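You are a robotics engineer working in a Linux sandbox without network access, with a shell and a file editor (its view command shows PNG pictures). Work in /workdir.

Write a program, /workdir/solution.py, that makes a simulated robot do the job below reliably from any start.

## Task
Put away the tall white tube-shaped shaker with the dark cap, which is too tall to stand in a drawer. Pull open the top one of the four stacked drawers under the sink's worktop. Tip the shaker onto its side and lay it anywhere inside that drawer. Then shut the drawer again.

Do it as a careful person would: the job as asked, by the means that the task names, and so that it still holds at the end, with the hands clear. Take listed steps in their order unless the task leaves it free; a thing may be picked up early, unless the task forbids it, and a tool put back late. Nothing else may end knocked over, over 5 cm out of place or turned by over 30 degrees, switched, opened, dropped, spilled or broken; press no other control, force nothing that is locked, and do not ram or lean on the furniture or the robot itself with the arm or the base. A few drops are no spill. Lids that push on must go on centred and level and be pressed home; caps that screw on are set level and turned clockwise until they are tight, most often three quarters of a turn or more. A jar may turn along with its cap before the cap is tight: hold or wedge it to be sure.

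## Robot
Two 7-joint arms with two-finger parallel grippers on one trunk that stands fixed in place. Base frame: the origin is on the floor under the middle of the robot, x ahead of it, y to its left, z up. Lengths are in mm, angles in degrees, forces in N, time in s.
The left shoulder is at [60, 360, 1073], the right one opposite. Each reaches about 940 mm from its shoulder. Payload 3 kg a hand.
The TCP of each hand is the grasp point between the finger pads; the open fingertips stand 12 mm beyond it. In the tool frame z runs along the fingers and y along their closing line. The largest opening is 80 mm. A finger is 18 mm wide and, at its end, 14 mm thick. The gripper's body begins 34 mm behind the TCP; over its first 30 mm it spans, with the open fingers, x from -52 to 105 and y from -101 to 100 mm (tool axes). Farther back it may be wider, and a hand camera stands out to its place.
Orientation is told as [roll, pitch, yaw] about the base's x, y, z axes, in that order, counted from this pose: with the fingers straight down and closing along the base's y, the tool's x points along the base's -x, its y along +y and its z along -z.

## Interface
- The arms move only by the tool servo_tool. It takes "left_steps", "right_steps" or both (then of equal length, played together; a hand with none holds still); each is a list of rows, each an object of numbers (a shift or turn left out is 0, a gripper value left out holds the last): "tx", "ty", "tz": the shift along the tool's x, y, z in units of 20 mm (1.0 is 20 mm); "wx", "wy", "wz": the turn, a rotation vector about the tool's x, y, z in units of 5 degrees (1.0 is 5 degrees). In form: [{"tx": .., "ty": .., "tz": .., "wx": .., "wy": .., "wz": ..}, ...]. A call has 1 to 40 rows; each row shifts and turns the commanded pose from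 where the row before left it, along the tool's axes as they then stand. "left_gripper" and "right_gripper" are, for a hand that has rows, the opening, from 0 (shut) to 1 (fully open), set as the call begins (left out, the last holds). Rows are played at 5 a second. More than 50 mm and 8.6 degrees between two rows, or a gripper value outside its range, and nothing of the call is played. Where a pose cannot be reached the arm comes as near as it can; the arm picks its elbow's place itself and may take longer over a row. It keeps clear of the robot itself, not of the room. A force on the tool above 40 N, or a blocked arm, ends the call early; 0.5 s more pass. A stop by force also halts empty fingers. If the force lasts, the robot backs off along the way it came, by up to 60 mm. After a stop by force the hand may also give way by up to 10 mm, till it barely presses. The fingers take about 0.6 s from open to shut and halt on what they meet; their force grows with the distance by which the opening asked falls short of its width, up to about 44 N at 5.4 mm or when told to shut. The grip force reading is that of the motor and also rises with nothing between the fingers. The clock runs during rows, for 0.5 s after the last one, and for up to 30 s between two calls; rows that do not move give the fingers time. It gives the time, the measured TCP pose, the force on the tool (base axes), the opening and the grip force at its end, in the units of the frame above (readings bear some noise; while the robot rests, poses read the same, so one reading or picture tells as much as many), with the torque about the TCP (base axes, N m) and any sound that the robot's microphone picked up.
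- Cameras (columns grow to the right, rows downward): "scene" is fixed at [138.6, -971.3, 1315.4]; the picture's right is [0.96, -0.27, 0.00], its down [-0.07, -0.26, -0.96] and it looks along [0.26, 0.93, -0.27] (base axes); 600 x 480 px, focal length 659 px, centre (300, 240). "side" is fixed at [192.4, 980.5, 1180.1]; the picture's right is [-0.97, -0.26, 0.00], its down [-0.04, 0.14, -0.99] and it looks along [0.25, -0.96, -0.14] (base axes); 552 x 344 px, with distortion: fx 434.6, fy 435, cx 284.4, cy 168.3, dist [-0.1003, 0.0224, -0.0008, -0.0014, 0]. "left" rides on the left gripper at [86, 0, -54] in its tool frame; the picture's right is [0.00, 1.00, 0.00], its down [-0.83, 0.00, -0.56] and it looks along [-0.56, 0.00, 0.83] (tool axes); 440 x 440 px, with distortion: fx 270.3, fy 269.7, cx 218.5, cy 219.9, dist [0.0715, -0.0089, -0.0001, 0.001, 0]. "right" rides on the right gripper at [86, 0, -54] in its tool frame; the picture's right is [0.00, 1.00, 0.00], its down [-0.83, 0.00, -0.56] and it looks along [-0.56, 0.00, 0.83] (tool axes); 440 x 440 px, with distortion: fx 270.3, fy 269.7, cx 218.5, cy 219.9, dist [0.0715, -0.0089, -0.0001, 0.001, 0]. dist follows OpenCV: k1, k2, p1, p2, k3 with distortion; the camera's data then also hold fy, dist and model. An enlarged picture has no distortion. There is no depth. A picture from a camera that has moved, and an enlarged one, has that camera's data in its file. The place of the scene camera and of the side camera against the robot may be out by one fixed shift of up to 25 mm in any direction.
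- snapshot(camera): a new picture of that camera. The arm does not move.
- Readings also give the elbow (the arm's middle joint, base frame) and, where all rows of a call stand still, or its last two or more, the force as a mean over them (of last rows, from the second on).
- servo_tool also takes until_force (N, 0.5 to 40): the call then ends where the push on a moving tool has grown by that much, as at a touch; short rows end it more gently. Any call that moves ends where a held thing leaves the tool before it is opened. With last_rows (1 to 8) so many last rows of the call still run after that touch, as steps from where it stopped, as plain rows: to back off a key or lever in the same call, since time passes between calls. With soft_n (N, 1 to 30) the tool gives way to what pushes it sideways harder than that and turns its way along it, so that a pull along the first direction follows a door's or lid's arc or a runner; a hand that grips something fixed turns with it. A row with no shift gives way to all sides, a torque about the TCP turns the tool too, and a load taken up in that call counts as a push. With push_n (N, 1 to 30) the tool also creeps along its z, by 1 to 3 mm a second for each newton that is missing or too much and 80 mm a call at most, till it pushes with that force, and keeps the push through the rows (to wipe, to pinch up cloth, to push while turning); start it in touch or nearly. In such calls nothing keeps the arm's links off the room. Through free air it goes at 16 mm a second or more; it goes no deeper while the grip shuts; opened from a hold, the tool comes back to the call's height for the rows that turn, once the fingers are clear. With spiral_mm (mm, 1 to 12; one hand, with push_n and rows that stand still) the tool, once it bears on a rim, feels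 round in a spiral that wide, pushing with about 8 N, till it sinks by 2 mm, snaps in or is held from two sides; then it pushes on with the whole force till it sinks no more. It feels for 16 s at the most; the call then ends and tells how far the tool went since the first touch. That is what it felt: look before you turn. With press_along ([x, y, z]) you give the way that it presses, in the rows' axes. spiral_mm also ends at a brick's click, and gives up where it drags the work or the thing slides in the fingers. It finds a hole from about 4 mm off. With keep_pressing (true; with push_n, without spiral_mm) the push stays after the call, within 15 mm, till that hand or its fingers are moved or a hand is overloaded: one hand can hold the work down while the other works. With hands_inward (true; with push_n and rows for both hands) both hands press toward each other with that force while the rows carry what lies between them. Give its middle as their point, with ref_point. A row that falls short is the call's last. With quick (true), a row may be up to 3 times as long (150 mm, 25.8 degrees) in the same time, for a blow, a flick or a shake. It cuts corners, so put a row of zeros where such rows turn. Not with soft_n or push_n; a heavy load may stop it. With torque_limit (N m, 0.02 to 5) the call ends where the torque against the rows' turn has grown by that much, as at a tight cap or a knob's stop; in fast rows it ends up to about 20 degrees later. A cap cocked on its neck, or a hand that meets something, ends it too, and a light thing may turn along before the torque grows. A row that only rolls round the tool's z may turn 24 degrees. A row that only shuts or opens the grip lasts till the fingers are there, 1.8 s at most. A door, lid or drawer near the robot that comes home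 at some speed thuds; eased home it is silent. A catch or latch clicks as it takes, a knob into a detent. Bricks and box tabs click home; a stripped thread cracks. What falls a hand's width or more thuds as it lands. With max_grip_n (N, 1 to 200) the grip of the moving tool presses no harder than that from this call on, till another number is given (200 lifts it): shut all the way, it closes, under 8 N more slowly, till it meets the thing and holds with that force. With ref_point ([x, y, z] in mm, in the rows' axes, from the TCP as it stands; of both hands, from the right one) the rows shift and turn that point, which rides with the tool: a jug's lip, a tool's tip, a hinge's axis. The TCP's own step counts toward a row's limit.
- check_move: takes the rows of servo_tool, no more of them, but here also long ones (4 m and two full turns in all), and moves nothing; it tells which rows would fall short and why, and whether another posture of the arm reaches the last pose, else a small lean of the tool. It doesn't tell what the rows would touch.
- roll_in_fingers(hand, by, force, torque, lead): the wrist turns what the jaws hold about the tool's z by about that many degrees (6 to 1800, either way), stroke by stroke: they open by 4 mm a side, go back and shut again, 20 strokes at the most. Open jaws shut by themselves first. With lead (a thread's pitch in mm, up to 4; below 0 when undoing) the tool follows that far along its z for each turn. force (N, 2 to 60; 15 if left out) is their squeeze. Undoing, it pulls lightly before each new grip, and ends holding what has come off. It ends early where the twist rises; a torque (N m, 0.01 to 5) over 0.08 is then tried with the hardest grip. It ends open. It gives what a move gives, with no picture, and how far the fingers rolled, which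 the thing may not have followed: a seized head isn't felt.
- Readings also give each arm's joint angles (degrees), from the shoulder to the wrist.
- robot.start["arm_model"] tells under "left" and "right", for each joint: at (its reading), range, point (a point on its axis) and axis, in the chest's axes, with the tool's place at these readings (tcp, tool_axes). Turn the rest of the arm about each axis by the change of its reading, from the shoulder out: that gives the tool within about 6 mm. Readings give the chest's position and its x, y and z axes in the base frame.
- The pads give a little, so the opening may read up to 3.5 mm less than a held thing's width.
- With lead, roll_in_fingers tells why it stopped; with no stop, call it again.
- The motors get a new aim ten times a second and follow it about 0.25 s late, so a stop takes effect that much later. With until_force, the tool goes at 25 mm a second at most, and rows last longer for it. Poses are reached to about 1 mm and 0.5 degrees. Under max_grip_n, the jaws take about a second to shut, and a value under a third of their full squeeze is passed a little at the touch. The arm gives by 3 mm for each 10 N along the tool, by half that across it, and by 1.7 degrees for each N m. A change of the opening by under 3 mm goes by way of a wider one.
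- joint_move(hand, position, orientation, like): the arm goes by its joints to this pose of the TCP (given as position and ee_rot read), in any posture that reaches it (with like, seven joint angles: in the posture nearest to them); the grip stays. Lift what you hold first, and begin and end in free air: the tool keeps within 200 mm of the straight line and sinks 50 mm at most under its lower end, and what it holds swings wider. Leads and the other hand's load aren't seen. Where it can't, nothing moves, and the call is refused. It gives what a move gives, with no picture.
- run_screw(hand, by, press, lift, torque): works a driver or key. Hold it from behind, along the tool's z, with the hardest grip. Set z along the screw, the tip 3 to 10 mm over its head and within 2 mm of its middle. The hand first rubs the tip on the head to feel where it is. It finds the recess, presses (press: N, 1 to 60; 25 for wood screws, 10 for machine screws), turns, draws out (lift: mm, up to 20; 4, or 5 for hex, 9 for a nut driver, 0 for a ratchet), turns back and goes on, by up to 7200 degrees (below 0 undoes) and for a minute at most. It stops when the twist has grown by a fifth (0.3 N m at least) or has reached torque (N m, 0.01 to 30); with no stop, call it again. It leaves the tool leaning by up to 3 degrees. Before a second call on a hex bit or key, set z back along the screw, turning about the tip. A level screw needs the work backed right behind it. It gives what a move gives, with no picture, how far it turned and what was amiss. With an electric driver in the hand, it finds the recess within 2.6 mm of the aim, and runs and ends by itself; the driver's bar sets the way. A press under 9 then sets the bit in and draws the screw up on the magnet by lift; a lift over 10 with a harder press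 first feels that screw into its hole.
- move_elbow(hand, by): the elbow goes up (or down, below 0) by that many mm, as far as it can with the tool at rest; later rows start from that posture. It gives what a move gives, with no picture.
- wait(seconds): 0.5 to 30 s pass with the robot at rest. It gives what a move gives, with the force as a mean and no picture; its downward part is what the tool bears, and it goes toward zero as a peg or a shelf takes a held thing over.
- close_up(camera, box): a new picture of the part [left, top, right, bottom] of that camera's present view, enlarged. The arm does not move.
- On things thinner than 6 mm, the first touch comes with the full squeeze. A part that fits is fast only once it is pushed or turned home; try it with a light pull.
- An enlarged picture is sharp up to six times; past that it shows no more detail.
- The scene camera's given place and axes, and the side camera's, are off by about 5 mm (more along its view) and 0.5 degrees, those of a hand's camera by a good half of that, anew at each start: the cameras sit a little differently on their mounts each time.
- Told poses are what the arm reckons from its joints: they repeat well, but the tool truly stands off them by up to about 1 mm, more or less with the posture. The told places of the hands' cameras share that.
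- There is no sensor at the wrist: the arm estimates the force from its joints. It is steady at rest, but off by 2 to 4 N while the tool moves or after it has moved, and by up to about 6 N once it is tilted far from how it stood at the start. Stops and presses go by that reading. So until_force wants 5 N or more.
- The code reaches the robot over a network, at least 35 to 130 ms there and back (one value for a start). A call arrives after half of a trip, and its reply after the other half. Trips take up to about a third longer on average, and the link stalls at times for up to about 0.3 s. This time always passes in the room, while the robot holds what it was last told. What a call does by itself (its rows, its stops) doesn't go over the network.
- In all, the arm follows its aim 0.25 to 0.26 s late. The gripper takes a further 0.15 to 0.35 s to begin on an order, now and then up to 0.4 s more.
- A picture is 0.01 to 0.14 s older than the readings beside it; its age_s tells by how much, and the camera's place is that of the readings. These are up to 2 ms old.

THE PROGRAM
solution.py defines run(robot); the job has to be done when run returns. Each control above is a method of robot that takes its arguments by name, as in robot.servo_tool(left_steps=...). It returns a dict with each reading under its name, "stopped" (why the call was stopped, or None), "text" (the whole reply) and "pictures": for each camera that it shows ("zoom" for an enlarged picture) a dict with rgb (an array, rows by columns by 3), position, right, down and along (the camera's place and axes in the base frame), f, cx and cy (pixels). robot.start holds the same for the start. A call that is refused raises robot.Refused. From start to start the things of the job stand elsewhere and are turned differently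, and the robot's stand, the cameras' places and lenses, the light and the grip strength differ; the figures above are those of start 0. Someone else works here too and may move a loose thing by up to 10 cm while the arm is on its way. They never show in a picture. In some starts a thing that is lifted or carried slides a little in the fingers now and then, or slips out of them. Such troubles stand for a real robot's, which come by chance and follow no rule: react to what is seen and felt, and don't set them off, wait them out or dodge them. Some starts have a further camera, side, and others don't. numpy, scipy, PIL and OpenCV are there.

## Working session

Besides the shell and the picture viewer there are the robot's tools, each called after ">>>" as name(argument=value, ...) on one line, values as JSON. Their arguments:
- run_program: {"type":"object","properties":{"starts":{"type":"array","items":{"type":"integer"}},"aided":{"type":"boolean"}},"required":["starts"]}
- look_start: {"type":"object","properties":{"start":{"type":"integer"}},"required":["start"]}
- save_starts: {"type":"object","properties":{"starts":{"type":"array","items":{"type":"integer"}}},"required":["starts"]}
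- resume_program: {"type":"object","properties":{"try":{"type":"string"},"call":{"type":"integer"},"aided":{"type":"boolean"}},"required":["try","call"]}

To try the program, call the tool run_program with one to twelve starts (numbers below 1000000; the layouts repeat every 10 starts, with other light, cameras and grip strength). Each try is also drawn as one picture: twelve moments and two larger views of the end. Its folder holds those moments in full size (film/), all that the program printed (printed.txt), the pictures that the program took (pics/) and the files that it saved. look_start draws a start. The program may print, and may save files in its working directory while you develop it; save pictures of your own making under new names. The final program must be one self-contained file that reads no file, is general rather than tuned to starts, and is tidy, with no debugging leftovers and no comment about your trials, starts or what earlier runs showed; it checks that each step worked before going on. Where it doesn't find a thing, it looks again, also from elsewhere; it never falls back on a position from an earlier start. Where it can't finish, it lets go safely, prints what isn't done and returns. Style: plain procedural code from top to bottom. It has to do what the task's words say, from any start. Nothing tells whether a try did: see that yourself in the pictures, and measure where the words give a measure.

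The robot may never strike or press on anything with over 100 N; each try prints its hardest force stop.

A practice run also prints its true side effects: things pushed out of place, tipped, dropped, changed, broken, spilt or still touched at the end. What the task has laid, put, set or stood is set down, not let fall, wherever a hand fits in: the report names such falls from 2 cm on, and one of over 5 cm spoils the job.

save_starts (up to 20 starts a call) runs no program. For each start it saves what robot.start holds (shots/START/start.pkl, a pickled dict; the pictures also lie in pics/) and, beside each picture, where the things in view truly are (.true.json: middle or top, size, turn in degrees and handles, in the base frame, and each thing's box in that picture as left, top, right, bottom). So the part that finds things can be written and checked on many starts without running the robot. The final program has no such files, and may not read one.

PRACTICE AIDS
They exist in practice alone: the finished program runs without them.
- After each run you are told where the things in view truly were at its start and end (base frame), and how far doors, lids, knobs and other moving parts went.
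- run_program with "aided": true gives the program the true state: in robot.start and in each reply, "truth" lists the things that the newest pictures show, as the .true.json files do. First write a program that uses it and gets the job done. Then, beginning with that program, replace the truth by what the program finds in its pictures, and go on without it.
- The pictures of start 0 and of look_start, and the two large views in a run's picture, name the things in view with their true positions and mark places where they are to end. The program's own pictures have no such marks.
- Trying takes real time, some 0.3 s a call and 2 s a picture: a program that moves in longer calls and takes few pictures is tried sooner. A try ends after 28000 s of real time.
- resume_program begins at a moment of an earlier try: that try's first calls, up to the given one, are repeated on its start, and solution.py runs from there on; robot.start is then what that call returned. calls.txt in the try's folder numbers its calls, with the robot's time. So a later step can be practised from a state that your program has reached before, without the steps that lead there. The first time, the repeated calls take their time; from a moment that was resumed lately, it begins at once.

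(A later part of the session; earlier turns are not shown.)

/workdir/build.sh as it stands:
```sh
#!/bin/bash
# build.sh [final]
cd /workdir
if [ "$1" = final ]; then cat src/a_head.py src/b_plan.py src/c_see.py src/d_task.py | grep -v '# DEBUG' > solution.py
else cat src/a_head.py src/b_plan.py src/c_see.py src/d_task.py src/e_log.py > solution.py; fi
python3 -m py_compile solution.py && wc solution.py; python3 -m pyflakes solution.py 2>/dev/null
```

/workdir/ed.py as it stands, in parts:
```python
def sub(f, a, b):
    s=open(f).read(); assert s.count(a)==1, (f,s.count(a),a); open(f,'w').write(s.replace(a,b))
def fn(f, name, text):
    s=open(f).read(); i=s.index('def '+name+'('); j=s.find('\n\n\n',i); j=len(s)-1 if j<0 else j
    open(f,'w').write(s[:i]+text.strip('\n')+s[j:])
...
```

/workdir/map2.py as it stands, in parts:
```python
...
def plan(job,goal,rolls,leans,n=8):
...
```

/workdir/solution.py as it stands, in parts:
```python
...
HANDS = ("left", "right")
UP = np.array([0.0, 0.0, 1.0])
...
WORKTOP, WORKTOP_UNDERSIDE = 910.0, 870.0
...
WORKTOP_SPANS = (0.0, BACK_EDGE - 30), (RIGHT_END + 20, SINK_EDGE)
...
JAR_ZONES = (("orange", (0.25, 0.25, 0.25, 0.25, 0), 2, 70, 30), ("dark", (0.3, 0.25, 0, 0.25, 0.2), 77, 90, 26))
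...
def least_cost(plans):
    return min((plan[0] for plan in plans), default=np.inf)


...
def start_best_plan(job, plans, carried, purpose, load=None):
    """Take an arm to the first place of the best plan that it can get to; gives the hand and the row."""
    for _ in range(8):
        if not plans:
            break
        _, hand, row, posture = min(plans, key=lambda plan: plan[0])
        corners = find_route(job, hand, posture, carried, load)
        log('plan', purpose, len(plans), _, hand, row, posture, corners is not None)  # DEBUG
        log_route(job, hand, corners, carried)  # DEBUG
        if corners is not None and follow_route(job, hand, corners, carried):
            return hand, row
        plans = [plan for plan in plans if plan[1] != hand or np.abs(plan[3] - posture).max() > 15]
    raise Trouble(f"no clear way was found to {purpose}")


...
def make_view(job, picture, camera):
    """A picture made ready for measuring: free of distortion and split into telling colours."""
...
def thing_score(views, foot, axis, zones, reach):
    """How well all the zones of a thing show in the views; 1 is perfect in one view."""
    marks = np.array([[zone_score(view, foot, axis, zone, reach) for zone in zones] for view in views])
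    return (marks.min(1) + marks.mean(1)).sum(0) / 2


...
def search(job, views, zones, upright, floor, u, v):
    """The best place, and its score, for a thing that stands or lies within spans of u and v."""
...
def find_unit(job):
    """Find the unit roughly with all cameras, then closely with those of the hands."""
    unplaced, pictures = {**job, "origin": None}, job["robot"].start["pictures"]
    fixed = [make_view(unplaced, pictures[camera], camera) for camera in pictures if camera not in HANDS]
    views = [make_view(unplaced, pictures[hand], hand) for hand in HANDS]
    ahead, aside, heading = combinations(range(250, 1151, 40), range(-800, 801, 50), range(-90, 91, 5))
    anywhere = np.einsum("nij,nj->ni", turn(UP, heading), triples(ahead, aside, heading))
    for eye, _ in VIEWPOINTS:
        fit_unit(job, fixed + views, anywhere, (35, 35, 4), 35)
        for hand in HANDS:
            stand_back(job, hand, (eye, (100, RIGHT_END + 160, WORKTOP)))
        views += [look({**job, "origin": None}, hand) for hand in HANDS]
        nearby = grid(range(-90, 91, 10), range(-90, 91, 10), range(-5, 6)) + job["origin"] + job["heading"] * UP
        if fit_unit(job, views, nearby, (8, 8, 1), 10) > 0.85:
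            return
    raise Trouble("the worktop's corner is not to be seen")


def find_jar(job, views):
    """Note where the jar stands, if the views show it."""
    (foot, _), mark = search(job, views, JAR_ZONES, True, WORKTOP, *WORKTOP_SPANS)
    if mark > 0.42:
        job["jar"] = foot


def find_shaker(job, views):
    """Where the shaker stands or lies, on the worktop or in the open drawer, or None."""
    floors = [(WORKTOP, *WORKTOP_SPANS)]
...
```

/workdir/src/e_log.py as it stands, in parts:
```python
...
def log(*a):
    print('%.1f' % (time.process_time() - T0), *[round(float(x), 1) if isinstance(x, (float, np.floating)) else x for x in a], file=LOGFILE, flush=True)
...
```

```bash
cd /workdir && cat src/d_task.py; cat ed.py
```

```text
# -------------------------------------------------------------- the drawer

def widest_opening(job):
    """How far the drawer can come out without meeting the robot's stand."""
    out, v = np.meshgrid(np.arange(0, WIDE_OPEN + 1), np.linspace(-1, 1, 61) * FACE_HALF_WIDTH)
    front = from_unit(job, FACE - out, v, STAND_TOP)
    ahead = np.hypot(np.maximum(front[..., 0] - STAND_FRONT, 0),
                     np.maximum(np.abs(front[..., 1]) - STAND_HALF_WIDTH, 0))
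    return float(out[0][np.minimum.accumulate(ahead.min(0)) > 6].max(initial=0))


def plan_slide(job, goal):
    """Plans to take the knob and slide the drawer until it stands that far out."""
    roll, lean = combinations(range(0, 360, 15), range(-80, 73, 8))
    level = turn(UP, job["heading"]) @ turn([0, 1, 0], -90) @ TOOL_DOWN
    rotation = level @ turn(UP, roll) @ turn([0, 1, 0], lean)
    openings = [job["opening"], *np.linspace(job["opening"], goal, 8), goal]
    places = from_unit(job, -np.array(openings), 0, KNOB_HEIGHT) + np.zeros((len(roll), 1, 3))
    places[:, [0, -1]] -= KNOB_STANDOFF * rotation[:, None, :, 2]
    facing = rotation @ unit([0, 0, KNOB_STANDOFF] - CAMERA_PLACE) @ inward(job)
    bias = np.abs(lean) / 6 + 20 * np.maximum(0.5 - facing, 0)  # seen edge on, the knob is hard to make out
    return [plan for hand in HANDS
            for plan in make_plans(job, hand, places, rotation, hand_balls(), bias, openings=openings)]


def take_knob(job, hand):
    """Shut the fingers on the knob, from just before it."""
    planned, rotation = job["opening"], tool_pose(job, hand)[1]
    set_fingers(job, hand, 60)
    knob = find_knob(job, hand) + 2 * inward(job)
    if abs(job["opening"] - planned) > 30:
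        raise Trouble("the drawer is not as far out as was thought")
    stopped = (glide(job, hand, [(knob - 35 * rotation[:, 2], rotation)])
               or glide(job, hand, [(knob, rotation)], until_force=12))
    if stopped and np.linalg.norm(tool_pose(job, hand)[0] - knob) > 5:
        raise Trouble("the hand met something before it was at the knob")
    grip(job, hand, KNOB_WIDTH, soft_n=6, max_grip_n=24)


def slide_by_knob(job, hand, goal):
    """Slide the drawer to the goal, feeling for a stop at the end; tells whether it met one."""
    shut_place = tool_pose(job, hand)[0] + job["opening"] * inward(job)
    near_goal = np.clip(job["opening"], goal - 25, goal + 25)
    for opening, options in ((near_goal, {"step": 12, "soft_n": 8}), (goal or -12, {"step": 3, "until_force": 18})):
        stopped = shift_tool(job, hand, (job["opening"] - opening) * inward(job), **options)
        job["opening"] = (shut_place - tool_pose(job, hand)[0]) @ inward(job)
        if not is_gripping(job, hand, KNOB_WIDTH):
            raise Trouble("the knob slipped out of the fingers")
        if stopped:
            return True
    return False


def slide_drawer(job, goal):
    """Slide the drawer to the goal, or half way if one posture can't do more; tells whether it met a stop."""
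    plans = plan_slide(job, goal)
    if abs(goal - job["opening"]) > 170 and least_cost(plans) > 45:
        goal = (goal + job["opening"]) / 2
        plans = plan_slide(job, goal)
    hand = job["hand"] = start_best_plan(job, plans, hand_balls(80), "the knob")[0]
    try:
        take_knob(job, hand)
        stopped = slide_by_knob(job, hand, goal)
    finally:
        let_go(job, hand, 60, KNOB_STANDOFF)
    find_knob(job, hand)
    set_fingers(job, hand, 80)
    stand_back(job, hand)
    return stopped


def open_drawer(job):
    goal = widest_opening(job)
    for _ in range(4):
        slide_drawer(job, goal)
        if job["opening"] > goal - 12:
            return
    raise Trouble(f"the drawer is only {job['opening']:.0f} mm out")


def shut_drawer(job):
    job["shaker"] = None  # it rides in the drawer, out of the arms' way
    for _ in range(4):
        if slide_drawer(job, 0) and job["opening"] < 5:
            return
    raise Trouble(f"the drawer is still {job['opening']:.0f} mm out")


# -------------------------------------------------------------- the shaker

def go_above_shaker(job):
    """Bring up the hand that can best take the shaker and lay it down; gives its way to the grip, and its turn."""
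    foot, axis = job["shaker"]
    carried, laying_cost = hand_balls(80), {}
    for hand in HANDS:
        holding = {**job, "hand": hand, "shaker": None, "held": (triples(-GRIP_HEIGHT, 0, 0), triples(1, 0, 0))}
        laying_cost[hand] = min(least_cost(plan_laying(holding)[0]), 500)
    back, above = np.array([(110, 150 * axis[2]), (110, 50 * axis[2]), (110, 0), (50, 0), (0, 0), (0, LIFT)]).T
    for leans in ((0, 6, 12), (-45, -30, -15, 20, 30, 45)):
        around, lean, height = combinations(range(0, 360, 10), leans, GRIP_HEIGHT + np.array([-10, 0, 15, 30]))
        ahead = turn(axis, around) @ across(axis)[0]
        rotation = triples(axis, np.cross(ahead, axis), ahead) @ turn([0, 1, 0], -lean)  # the camera faces the cap
        position = foot + height[:, None] * axis - 2 * ahead
        places = position[:, None] - back[:, None] * rotation[:, None, :, 2] + above[:, None] * UP
        bias = (np.abs(height - GRIP_HEIGHT) + np.abs(lean)) / 3
        plans = [plan for hand in HANDS
                 for plan in make_plans(job, hand, places, rotation, carried, bias + laying_cost[hand], ["shaker"])]
        if least_cost(plans) < 500:
            break
    job["hand"], row = start_best_plan(job, plans, carried, "the shaker")
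    log('grasp', job["hand"], around[row], lean[row], height[row], rotation[row][:, 2], laying_cost)  # DEBUG
    return places[row, [0, 2, 3, 4]], rotation[row]


def reach_for_shaker(job):
    """Bring the open fingers round the shaker, looking on the way; False if it or the jar has been moved."""
    way, rotation = go_above_shaker(job)
    hand, shaker, jar = job["hand"], job["shaker"], job["jar"]
    for stop in range(len(way) - 1):
        view = look(job, hand)
        find_shaker_again(job, [view])
        find_jar(job, [view, look(job, other(hand))])
        log_shaker(job)  # DEBUG
        if displacement(shaker, job["shaker"]) > 14 or (jar is not None and np.linalg.norm(job["jar"] - jar) > 20):
            glide(job, hand, [(place, rotation) for place in way[:stop][::-1]], until_force=8)
            return False
        place = way[stop + 1] + middle_of(job["shaker"]) - middle_of(shaker)
        if glide(job, hand, [(place, rotation)], step=12):
            raise Trouble("the hand met something on its way to the shaker")
    return True


def pick_up(job):
    if not any(reach_for_shaker(job) for _ in range(4)):
        raise Trouble("the shaker does not keep its place")
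    hand, (foot, axis) = job["hand"], job["shaker"]
    grip(job, hand, 2 * RADIUS, max_grip_n=200)
    position, rotation = tool_pose(job, hand)
    job["held"] = (foot - position) @ rotation * [1, 0, 1], unit(axis @ rotation * [1, 0, 1])
    job["shaker"], job["taken from"] = None, (foot, axis, rotation)
    if shift_tool(job, hand, LIFT * UP, step=8) or not is_gripping(job, hand, 2 * RADIUS):
        raise Trouble("the shaker did not come up with the hand")


def held_balls(job):
    return np.vstack([hand_balls(finger_gap(job, job["hand"])), shaker_balls(*job["held"])])


def way_down(job, carried, rotation, heights):
    """For each of the tool's turns, the u at each height that keeps it clearest of the drawer."""
    options = np.arange(FACE_BACK + 50 - job["opening"], FRONT_EDGE - 30, 2.0)
    if not len(options):
        raise Trouble("the drawer is not far enough out")
    solids = [block(job, (FRONT_EDGE, BACK_EDGE), (-900, 900), (WORKTOP_UNDERSIDE, WORKTOP))]
    for back, top in ((FACE_BACK, FACE_TOP), (BOX_FRONT, BOX_RIM)):
        solids.append(block(job, np.array([FACE, back]) - job["opening"], (-900, 900), (700, top)))
    room = np.array([distance_to_solids(solids, place_balls(carried, from_unit(job, options, 0, z), rotation[:, None]),
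                                        carried[:, 3]) for z in heights])
    shortfall = np.maximum(30 - room, 0) ** 3
    sidestep = np.abs(options[:, None] - options)
    sidestep = np.where(sidestep > 8, np.inf, 10 * sidestep)
    total, came_from = shortfall[0], []
    for level in shortfall[1:]:
        totals = total[:, None, :] + sidestep
        came_from.append(totals.argmin(2))
        total = totals.min(2) + level
    chosen = [total.argmin(1)]
    for earlier in came_from[::-1]:
        chosen.append(earlier[np.arange(len(rotation)), chosen[-1]])
    return options[np.array(chosen[::-1]).T]


def plan_laying(job):
    """Plans to lower the held shaker level into the drawer, and the places and turn of each way down."""
    (foot, axis), carried = job["held"], held_balls(job)
    level = TOOL_DOWN @ turn([0, 1, 0], np.degrees(np.arctan(axis[2] / axis[0])))
    rest = BOX_FLOOR + RADIUS - (level @ foot)[2]
    heights = rest + np.array([175, 150, 130, 115, 100, 90, 80, 70, 60, 50, 40, 20, 0])
    rotation = turn(UP, np.arange(0, 360, 10)) @ level
    u = way_down(job, carried, rotation, heights)
    number, v = combinations(range(len(rotation)), range(-150, 151, 50))
    places, rotation = from_unit(job, u[number.astype(int)], v[:, None], heights), rotation[number.astype(int)]
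    return make_plans(job, job["hand"], places, rotation, carried, np.abs(v) / 40, ["drawer floor"]), places, rotation


def lower_and_release(job, places, rotation):
    """Lower the shaker along the places, open the fingers only if it rests at the last, and come back up."""
    hand, (foot, axis) = job["hand"], job["held"]
    way = [(place, rotation) for place in places]
    touched = glide(job, hand, way + [(places[-1] - 45 * UP, rotation)], until_force=8)
    position, rotation = tool_pose(job, hand)
    held = is_gripping(job, hand, 2 * RADIUS)
    rests = held and touched and position[2] < places[-1][2] + 18
    log('lowered', position - places[-1], to_unit(job, position), touched, held)  # DEBUG
    if rests or not held:
        set_fingers(job, hand, 80)
        job["shaker"] = (position + rotation @ foot, rotation @ axis) if rests else None
        job["held"] = None
    glide(job, hand, [pose for pose in way[::-1] if pose[0][2] > position[2]])
    if not rests:
        raise Trouble("the shaker did not come to rest at the right height" if held else "the shaker slipped out")


def put_back(job):
    """Set the held shaker down where it was taken from."""
    (foot, axis), (home_foot, home_axis, rotation) = job["held"], job["taken from"]
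    tilt = np.cross(rotation @ axis, home_axis)
    rotation = turn(tilt, np.degrees(np.arcsin(np.linalg.norm(tilt)))) @ rotation
    places = home_foot - rotation @ foot + np.array([LIFT, 10, 0])[:, None] * UP
    plans = make_plans(job, job["hand"], places[None, :2], rotation[None], held_balls(job), np.zeros(1))
    start_best_plan(job, plans, held_balls(job), "where the shaker was", middle_of(job["held"]))
    lower_and_release(job, places, rotation)


def lay_in_drawer(job):
    """Tip the held shaker onto its side over the drawer and set it down inside."""
    find_held_shaker(job)
    for _ in range(3):
        planned = job["held"]
        plans, places, rotation = plan_laying(job)
        if not plans:
            put_back(job)
            raise Trouble("the shaker does not go into the drawer as it was held")
        row = start_best_plan(job, plans, held_balls(job), "the drawer", middle_of(planned))[1]
        find_held_shaker(job)
        if displacement(planned, job["held"]) < 7:
            break
    lower_and_release(job, places[row], rotation[row])


def lies_in_drawer(job):
    return job["shaker"] is not None and job["shaker"][1][2] < 0.7 and job["shaker"][0][2] < BOX_RIM


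def put_shaker_away(job):
    if job["held"] is None:
        survey(job)
        if job["laid"] and lies_in_drawer(job):
            return
        pick_up(job)
    lay_in_drawer(job)
    job["laid"] = True
    find_shaker_again(job, [look(job, hand) for hand in HANDS])
    stand_back(job, job["hand"])


# ----------------------------------------------------------------- the job

def recover(job):
    """After a trouble, let things come to rest, and take the hand out of the way unless it holds the shaker."""
    order(job, "wait", seconds=3)
    if job["hand"] and not (job["held"] and is_gripping(job, job["hand"], 2 * RADIUS)):
        job["held"] = None
        let_go(job, job["hand"])
        stand_back(job, job["hand"])
        job["hand"] = None


def give_up(job):
    """Leave the hands empty and clear; a held shaker goes back to its place, or else down where it is."""
    if job["held"]:
        try:
            put_back(job)
        except Trouble:
            shift_tool(job, job["hand"], -300 * UP, until_force=8)
        job["held"] = None
        recover(job)


def keep_trying(job, step, after_trouble=False):
    """Try a step until it works; tells whether it did."""
    for attempt in range(TRIES):
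        try:
            if attempt or after_trouble:
                recover(job)
            step(job)
            return True
        except (Trouble, job["robot"].Refused) as trouble:
            print(f"Trouble: {trouble}.")
            log('TROUBLE', trouble)  # DEBUG
    return False


def run(robot):
    job = {"robot": robot, "reading": robot.start, "random": np.random.default_rng(0),
           "arms": {hand: read_arm(robot.start, hand) for hand in HANDS},
           "camera shifts": {hand: [] for hand in HANDS},
           "origin": None, "heading": 0.0, "opening": 0.0, "shaker": None, "jar": None,
           "hand": None, "held": None, "taken from": None, "laid": False}
    steps = (("find the sink unit", find_unit), ("find the shaker", survey), ("open the drawer", open_drawer),
             ("lay the shaker in the drawer", put_shaker_away), ("shut the drawer", shut_drawer))
    for number, (_, step) in enumerate(steps):
        if not keep_trying(job, step):
            keep_trying(job, give_up, after_trouble=True)
            print("Not done:", ", ".join(name for name, _ in steps[number:]) + ".")
            return
    print("The shaker lies in the top drawer, and the drawer is shut.")
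def sub(f, a, b):
    s=open(f).read(); assert s.count(a)==1, (f,s.count(a),a); open(f,'w').write(s.replace(a,b))
def fn(f, name, text):
    s=open(f).read(); i=s.index('def '+name+'('); j=s.find('\n\n\n',i); j=len(s)-1 if j<0 else j
    open(f,'w').write(s[:i]+text.strip('\n')+s[j:])
A,B,C,D,E=['/workdir/src/'+x for x in ('a_head.py','b_plan.py','c_see.py','d_task.py','e_log.py')]
```

```bash
cd /workdir && cp -r src old/src3 && cat > e30.py <<'EOF'
from ed import *
fn(C,'find_jar','''
def find_jar(job, views):
    """Note where the jar stands, if the views show it, and clearly better there than where it was."""
    (foot, _), mark = search(job, views, JAR_ZONES, True, WORKTOP, *WORKTOP_SPANS)
    earlier = 0 if job["jar"] is None else thing_score(views, job["jar"][None], UP, JAR_ZONES, 7 / 3)[0]
    log('jar', '%.2f %.2f' % (mark, earlier))  # DEBUG
    if mark > max(0.42, earlier + 0.2):
        job["jar"] = foot
''')
sub(C,'''    unplaced, pictures = {**job, "origin": None}, job["robot"].start["pictures"]
    fixed = [make_view(unplaced, pictures[camera], camera) for camera in pictures if camera not in HANDS]
    views = [make_view(unplaced, pictures[hand], hand) for hand in HANDS]
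''','''    start = job["robot"].start
    at_start, pictures = {**job, "origin": None, "reading": start}, start["pictures"]
    fixed = [make_view(at_start, pictures[camera], camera) for camera in pictures if camera not in HANDS]
    views = [make_view(at_start, pictures[hand], hand) for hand in HANDS]
''')
sub(B,'''    for _ in range(8):
        if not plans:
            break
        _, hand, row, posture = min(plans, key=lambda plan: plan[0])
''','''    for _ in range(8):
        if not plans:
            break
        hand, row, posture = min(plans, key=lambda plan: plan[0])[1:]
''')
sub(B,"log('plan', purpose, len(plans), _, hand,","log('plan', purpose, len(plans), least_cost(plans), hand,")
EOF
python3 e30.py && ./build.sh && awk 'length>120' solution.py | head; cat src/e_log.py; cat u2.py; cat rep.sh
```

```text
 1201  7729 60151 solution.py


import pickle, time
np.set_printoptions(precision=1, suppress=True, linewidth=200)
T0 = time.process_time()
LOGFILE = open('log.txt', 'w')
COUNT = [0]
TRUTH = {}
def log(*a):
    print('%.1f' % (time.process_time() - T0), *[round(float(x), 1) if isinstance(x, (float, np.floating)) else x for x in a], file=LOGFILE, flush=True)
def note(r):
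    for o in r.get("truth") or []:
        n = o["name"]
        if n in ("garlic powder shaker", "mustard jar") and n in TRUTH and np.linalg.norm(np.subtract(o["centre"], TRUTH[n]["centre"])) > 4:
            log('   true move', n, TRUTH[n]["centre"], o["centre"], o["tilt"])
        TRUTH[n] = o
def log_order(job, control, a):
    r = job["reading"]; h = a.get("hand") or ("left" if "left_steps" in a else "right")
    if control != "joint_move" or r["stopped"]:
        log('  ', r["time"], control, h, {k: (len(v) if k.endswith('steps') else v) for k, v in a.items() if k not in ('position', 'orientation', 'like')},
            np.array(r[h + "_position"]), 'gap', r[h + "_finger_gap"], r[h + "_gripper_force"], r[h + "_ft_force"], (r["stopped"] or '')[:90])
def log_picture(job, picture, camera):
    COUNT[0] += 1
    log('picture', COUNT[0], camera)
    pickle.dump(dict(pic=picture, cam=camera, reading={k: v for k, v in job["reading"].items() if k not in ("pictures", "text")}, truth=dict(TRUTH),
                     job={k: v for k, v in job.items() if k not in ("robot", "reading", "random")}), open(f"{COUNT[0]:02d}_{camera}.pkl", "wb"))
def look(job, camera):
    r = job["robot"].snapshot(camera=camera); note(r)
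    return make_view(job, r["pictures"][camera], camera)
def true_shaker():
    c, t = [np.array(TRUTH[n]["centre"]) for n in ("garlic powder shaker", "garlic shaker cap")]
    return c - 84 * unit(t - c), unit(t - c)
def log_held(job):
    log('   held', job["held"][0], 100 * job["held"][1])
    if "garlic shaker cap" in TRUTH:
        p, R = tool_pose(job, job["hand"]); f, a = true_shaker(); t = ((f - p) @ R, a @ R)
        log('   true held', t[0], 100 * t[1], 'HELDERR', displacement(t, job["held"]))
def log_shaker(job):
    if "garlic shaker cap" in TRUTH:
        log('   NEARERR', (middle_of(job["shaker"]) - middle_of(true_shaker())) @ tool_pose(job, job["hand"])[1], 'jar', None if job["jar"] is None or "mustard jar" not in TRUTH else (job["jar"] - TRUTH["mustard jar"]["centre"])[:2])

def log_route(job, hand, corners, carried):
    if corners is not None:
        room = clearance(job, hand, fill_in(corners[None], 60), carried)[0]
        log('   route', hand, 'room', room[0], room.min(), room[-1], 'at', room.argmin(), np.round(corners, 1).tolist())
from off import *
import geo
a,b,h=S.combinations(range(250,1151,40),range(-800,801,50),range(-90,91,5))
G=np.einsum("nij,nj->ni",S.turn(S.UP,h),S.triples(a,b,h))
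L={0:(594,-29,0),1:(644,-178,0),2:(688,506,45),3:(494,-129,0),4:(544,-179,0),5:(688,506,45),6:(844,-129,0),7:(544,-178,0),8:(541,-87,-45),9:(694,-128,0)}
R=sorted(glob.glob('runs/01[01245678]_*'))[int(sys.argv[1])::2]
for r in R:
    views=[];fs=sorted(glob.glob(r+'/*.pkl')); tr=np.array(L[int(r[-1])])
    for f in fs:
        d,j,v=lv(f); views.append(v)
        if d['cam']=='right': break
    def f(x,r):
        m=S.edge_scores(views,x,r); return m.sum(0)+2*m.min(0)
    far=(np.linalg.norm(G[:,:2]-tr[:2],axis=1)>230)|(abs(G[:,2]-tr[2])>18)
    val,sc=S.best_fit(f,G[~far],(35,35,4),35); v2,s2=S.best_fit(f,G[far],(35,35,4),35)
    print(r[5:],len(views),(val-tr).round(),'%.2f'%sc,'alt',(v2-tr).round(),'%.2f'%s2,'  <<<<' if s2>0.8*sc and np.linalg.norm(v2-tr)>100 else '',flush=True)
#!/bin/bash
# rep.sh run-prefix : the telling lines of the logs
for d in /workdir/runs/$1*; do echo "== $(basename $d)"; grep -E 'TROUBLE|unit [0-9]|HELDERR|NEARERR|knob seen|lowered|grasp|in hand|search yellow|true move must' $d/log.txt | cut -c1-${2:-110} | sed 's/  */ /g; s/stopped in row.*//' | cut -d' ' -f2- | tr '\n' ';' | sed 's/\[ *0\. 0\. 100\.\]//g; s/search yellow/S/g; s/True 910.0//g; s/knob seen/K/g; s/ 910\. *\]/]/g'; echo; done
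```

>>> run_program(starts=[80,81,82,83,84,85,86,87,88,89], aided=true)

```text
start 80: the program ran to its end; ended at 214 s after 130 calls; force stops 0; side effects: none; picture: runs/015_start80/film.png
truly, at the start (base frame, mm): top sink unit drawer middle [825.0, -29.0, 778.0], slid to 0.0 (shut 0.0, open 475.0); garlic powder shaker middle [731.0, 117.0, 994.0], turned 116.0 degrees; garlic shaker flip lid middle [732.0, 118.0, 1084.0], turned to -0.0 degrees (shut 0.0, open 135.0); garlic shaker cap middle [731.0, 117.0, 1071.0], turned 116.0 degrees; lid middle [800.0, -43.0, 993.0], turned 90.0 degrees; mustard jar middle [800.0, -43.0, 953.0], turned 90.0 degrees
truly, at the end (base frame, mm): top sink unit drawer middle [825.0, -29.0, 778.0], slid to 0.1 (shut 0.0, open 475.0); garlic powder shaker middle [761.0, -34.0, 787.0], turned -140.0 degrees
truly, parts that move: top sink unit drawer slides from 0 (shut) to 475 (open) mm: 0 at the start, 0 to 299.5 on the way, 0.1 at the end; garlic shaker flip lid turns from 0 (shut) to 135 (open) degrees: -0 at the start, -0 to -0 on the way, -0 at the end; second sink unit drawer slides from 0 (shut) to 475 (open) mm: 0 at the start, 0 to 0 on the way, 0 at the end; third sink unit drawer slides from 0 (shut) to 475 (open) mm: 0 at the start, 0 to 0 on the way, 0 at the end
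The shaker lies in the top drawer, and the drawer is shut.

start 81: the program ran to its end; ended at 185 s after 115 calls; force stops 0; side effects: none; picture: runs/015_start81/film.png
truly, at the start (base frame, mm): top sink unit drawer middle [875.0, -179.0, 778.0], slid to 0.0 (shut 0.0, open 475.0); garlic powder shaker middle [906.0, 27.0, 994.0], turned 41.0 degrees; garlic shaker flip lid middle [907.0, 26.0, 1084.0], turned to -0.0 degrees (shut 0.0, open 135.0); garlic shaker cap middle [906.0, 27.0, 1071.0], turned 41.0 degrees
truly, at the end (base frame, mm): top sink unit drawer middle [875.0, -179.0, 778.0], slid to 0.1 (shut 0.0, open 475.0); garlic powder shaker middle [816.0, -233.0, 786.0], turned 141.0 degrees
truly, parts that move: top sink unit drawer slides from 0 (shut) to 475 (open) mm: 0 at the start, 0 to 298.3 on the way, 0.1 at the end; garlic shaker flip lid turns from 0 (shut) to 135 (open) degrees: -0 at the start, -0 to -0 on the way, 0 at the end; second sink unit drawer slides from 0 (shut) to 475 (open) mm: 0 at the start, 0 to 0 on the way, 0 at the end; third sink unit drawer slides from 0 (shut) to 475 (open) mm: 0 at the start, 0 to 0 on the way, 0 at the end
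The shaker lies in the top drawer, and the drawer is shut.

start 82: the program ran to its end; ended at 135 s after 79 calls; force stops 0; side effects: none; picture: runs/015_start82/film.png
truly, at the start (base frame, mm): top sink unit drawer middle [851.0, 669.0, 778.0], slid to 0.0 (shut 0.0, open 475.0); garlic powder shaker middle [767.0, 503.0, 994.0], turned 32.0 degrees; garlic shaker flip lid middle [768.0, 502.0, 1084.0], turned to -0.0 degrees (shut 0.0, open 135.0); garlic shaker cap middle [767.0, 503.0, 1071.0], turned 32.0 degrees
truly, at the end (base frame, mm): top sink unit drawer middle [851.0, 669.0, 778.0], slid to 0.3 (shut 0.0, open 475.0); garlic powder shaker middle [823.0, 618.0, 786.0], turned 89.0 degrees
truly, parts that move: top sink unit drawer slides from 0 (shut) to 475 (open) mm: 0 at the start, 0 to 299.5 on the way, 0.3 at the end; garlic shaker flip lid turns from 0 (shut) to 135 (open) degrees: -0 at the start, -0 to -0 on the way, 0 at the end; second sink unit drawer slides from 0 (shut) to 475 (open) mm: 0 at the start, 0 to 0 on the way, 0 at the end; third sink unit drawer slides from 0 (shut) to 475 (open) mm: 0 at the start, 0 to 0 on the way, 0 at the end
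The shaker lies in the top drawer, and the drawer is shut.

start 83: the program ran to its end; ended at 217 s after 133 calls; force stops 0; side effects: none; picture: runs/015_start83/film.png
truly, at the start (base frame, mm): top sink unit drawer middle [725.0, -128.0, 778.0], slid to 0.0 (shut 0.0, open 475.0); garlic powder shaker middle [856.0, 213.0, 994.0], turned 70.0 degrees; garlic shaker flip lid middle [857.0, 213.0, 1084.0], turned to -0.0 degrees (shut 0.0, open 135.0); garlic shaker cap middle [856.0, 213.0, 1071.0], turned 70.0 degrees; lid middle [888.0, -230.0, 993.0], turned 90.0 degrees
truly, at the end (base frame, mm): top sink unit drawer middle [725.0, -128.0, 778.0], slid to 0.0 (shut 0.0, open 475.0)
truly, parts that move: top sink unit drawer slides from 0 (shut) to 475 (open) mm: 0 at the start, 0 to 299.5 on the way, 0 at the end; garlic shaker flip lid turns from 0 (shut) to 135 (open) degrees: -0 at the start, -0 to -0 on the way, 0 at the end; second sink unit drawer slides from 0 (shut) to 475 (open) mm: 0 at the start, 0 to 0 on the way, 0 at the end; third sink unit drawer slides from 0 (shut) to 475 (open) mm: 0 at the start, 0 to 0 on the way, 0 at the end; tap spout turns from 0 (shut) to 60 (open) degrees: 0 at the start, 0 to 0 on the way, 0 at the end; tap lever turns from 0 (shut) to 40 (open) degrees: -0 at the start, -0 to -0 on the way, -0 at the end
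The shaker lies in the top drawer, and the drawer is shut.

start 84: the program ran to its end; ended at 218 s after 129 calls; force stops 0; side effects: none; picture: runs/015_start84/film.png
truly, at the start (base frame, mm): top sink unit drawer middle [775.0, -179.0, 778.0], slid to 0.0 (shut 0.0, open 475.0); garlic powder shaker middle [889.0, 70.0, 994.0], turned 36.0 degrees; garlic shaker flip lid middle [890.0, 69.0, 1084.0], turned to -0.0 degrees (shut 0.0, open 135.0); garlic shaker cap middle [889.0, 70.0, 1071.0], turned 36.0 degrees
truly, at the end (base frame, mm): top sink unit drawer middle [775.0, -179.0, 778.0], slid to 0.0 (shut 0.0, open 475.0); garlic powder shaker middle [700.0, -193.0, 786.0], turned 141.0 degrees
truly, parts that move: top sink unit drawer slides from 0 (shut) to 475 (open) mm: 0 at the start, 0 to 299.2 on the way, 0 at the end; garlic shaker flip lid turns from 0 (shut) to 135 (open) degrees: -0 at the start, -0 to -0 on the way, 0 at the end; second sink unit drawer slides from 0 (shut) to 475 (open) mm: 0 at the start, 0 to 0 on the way, 0 at the end; third sink unit drawer slides from 0 (shut) to 475 (open) mm: 0 at the start, 0 to 0 on the way, 0 at the end; tap lever turns from 0 (shut) to 40 (open) degrees: -0 at the start, -0 to -0 on the way, -0 at the end; tap spout turns from 0 (shut) to 60 (open) degrees: 0 at the start, 0 to 0 on the way, 0 at the end
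The shaker lies in the top drawer, and the drawer is shut.

start 85: the program ran to its end; ended at 140 s after 86 calls; force stops 1, the hardest at 40 N; side effects: none; picture: runs/015_start85/film.png
truly, at the start (base frame, mm): top sink unit drawer middle [851.0, 669.0, 778.0], slid to 0.0 (shut 0.0, open 475.0); garlic powder shaker middle [767.0, 795.0, 994.0], turned 78.0 degrees
truly, at the end (base frame, mm): top sink unit drawer middle [851.0, 669.0, 778.0], slid to 0.3 (shut 0.0, open 475.0); garlic powder shaker middle [816.0, 617.0, 786.0], turned -87.0 degrees
truly, parts that move: top sink unit drawer slides from 0 (shut) to 475 (open) mm: 0 at the start, 0 to 299.8 on the way, 0.3 at the end; garlic shaker flip lid turns from 0 (shut) to 135 (open) degrees: -0 at the start, -0 to -0 on the way, 0 at the end; second sink unit drawer slides from 0 (shut) to 475 (open) mm: 0 at the start, 0 to 0 on the way, 0 at the end; third sink unit drawer slides from 0 (shut) to 475 (open) mm: 0 at the start, 0 to 0 on the way, 0 at the end
The shaker lies in the top drawer, and the drawer is shut.

start 86: the program ran to its end; ended at 158 s after 96 calls; force stops 0; side effects: none; picture: runs/015_start86/film.png
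truly, at the start (base frame, mm): top sink unit drawer middle [1075.0, -128.0, 778.0], slid to 0.0 (shut 0.0, open 475.0); garlic powder shaker middle [898.0, 24.0, 994.0], turned -22.0 degrees; garlic shaker flip lid middle [898.0, 23.0, 1084.0], turned to -0.0 degrees (shut 0.0, open 135.0); garlic shaker cap middle [898.0, 24.0, 1071.0], turned -22.0 degrees
truly, at the end (base frame, mm): top sink unit drawer middle [1075.0, -128.0, 778.0], slid to 0.1 (shut 0.0, open 475.0); garlic powder shaker middle [1018.0, -72.0, 786.0], turned -49.0 degrees
truly, parts that move: top sink unit drawer slides from 0 (shut) to 475 (open) mm: 0 at the start, 0 to 298.7 on the way, 0.1 at the end; garlic shaker flip lid turns from 0 (shut) to 135 (open) degrees: -0 at the start, -0 to -0 on the way, 0 at the end; second sink unit drawer slides from 0 (shut) to 475 (open) mm: 0 at the start, 0 to 0 on the way, 0 at the end; third sink unit drawer slides from 0 (shut) to 475 (open) mm: 0 at the start, 0 to 0 on the way, 0 at the end
The shaker lies in the top drawer, and the drawer is shut.

start 87: the program ran to its end; ended at 217 s after 124 calls; force stops 0; side effects: none; picture: runs/015_start87/film.png
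truly, at the start (base frame, mm): top sink unit drawer middle [775.0, -178.0, 778.0], slid to 0.0 (shut 0.0, open 475.0); garlic powder shaker middle [755.0, 147.0, 994.0], turned 123.0 degrees; garlic shaker flip lid middle [756.0, 148.0, 1084.0], turned to -0.0 degrees (shut 0.0, open 135.0); garlic shaker cap middle [755.0, 147.0, 1071.0], turned 123.0 degrees; lid middle [750.0, -86.0, 993.0], turned 90.0 degrees; mustard jar middle [750.0, -86.0, 953.0], turned 90.0 degrees
truly, at the end (base frame, mm): top sink unit drawer middle [775.0, -178.0, 778.0], slid to 0.1 (shut 0.0, open 475.0); garlic powder shaker middle [708.0, -177.0, 787.0], turned 140.0 degrees
truly, parts that move: top sink unit drawer slides from 0 (shut) to 475 (open) mm: 0 at the start, 0 to 297.4 on the way, 0.1 at the end; garlic shaker flip lid turns from 0 (shut) to 135 (open) degrees: -0 at the start, -0 to -0 on the way, 0 at the end; second sink unit drawer slides from 0 (shut) to 475 (open) mm: 0 at the start, 0 to 0 on the way, 0 at the end; third sink unit drawer slides from 0 (shut) to 475 (open) mm: 0 at the start, 0 to 0 on the way, 0 at the end
The shaker lies in the top drawer, and the drawer is shut.

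start 88: the program ran to its end; ended at 142 s after 84 calls; force stops 0; side effects: none; picture: runs/015_start88/film.png
truly, at the start (base frame, mm): top sink unit drawer middle [705.0, -250.0, 778.0], slid to 0.0 (shut 0.0, open 475.0); garlic powder shaker middle [834.0, -139.0, 994.0], turned -39.0 degrees; lid middle [715.0, -204.0, 993.0], turned 45.0 degrees; mustard jar middle [715.0, -204.0, 953.0], turned 45.0 degrees; garlic shaker flip lid middle [834.0, -140.0, 1084.0], turned to -0.0 degrees (shut 0.0, open 135.0); garlic shaker cap middle [834.0, -139.0, 1071.0], turned -39.0 degrees
truly, at the end (base frame, mm): top sink unit drawer middle [705.0, -250.0, 778.0], slid to 0.0 (shut 0.0, open 475.0); garlic powder shaker middle [755.0, -123.0, 786.0], turned 90.0 degrees
truly, parts that move: top sink unit drawer slides from 0 (shut) to 475 (open) mm: 0 at the start, 0 to 255.6 on the way, 0 at the end; garlic shaker flip lid turns from 0 (shut) to 135 (open) degrees: -0 at the start, -0 to -0 on the way, 0 at the end; second sink unit drawer slides from 0 (shut) to 475 (open) mm: 0 at the start, 0 to 0 on the way, 0 at the end; third sink unit drawer slides from 0 (shut) to 475 (open) mm: 0 at the start, 0 to 0 on the way, 0 at the end
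The shaker lies in the top drawer, and the drawer is shut.

start 89: the program ran to its end; ended at 150 s after 91 calls; force stops 0; side effects: none; picture: runs/015_start89/film.png
truly, at the start (base frame, mm): top sink unit drawer middle [925.0, -129.0, 778.0], slid to 0.0 (shut 0.0, open 475.0); garlic powder shaker middle [898.0, 173.0, 994.0], turned -93.0 degrees; garlic shaker flip lid middle [897.0, 173.0, 1084.0], turned to -0.0 degrees (shut 0.0, open 135.0); garlic shaker cap middle [898.0, 173.0, 1071.0], turned -93.0 degrees; lid middle [900.0, -193.0, 993.0], turned 90.0 degrees; mustard jar middle [900.0, -193.0, 953.0], turned 90.0 degrees
truly, at the end (base frame, mm): top sink unit drawer middle [925.0, -129.0, 778.0], slid to 0.0 (shut 0.0, open 475.0); garlic powder shaker middle [885.0, -131.0, 786.0], turned 89.0 degrees
truly, parts that move: top sink unit drawer slides from 0 (shut) to 475 (open) mm: 0 at the start, 0 to 299.5 on the way, 0 at the end; garlic shaker flip lid turns from 0 (shut) to 135 (open) degrees: -0 at the start, -0 to -0 on the way, 0 at the end; second sink unit drawer slides from 0 (shut) to 475 (open) mm: 0 at the start, 0 to 0 on the way, 0 at the end; third sink unit drawer slides from 0 (shut) to 475 (open) mm: 0 at the start, 0 to 0 on the way, 0 at the end
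The shaker lies in the top drawer, and the drawer is shut.
```

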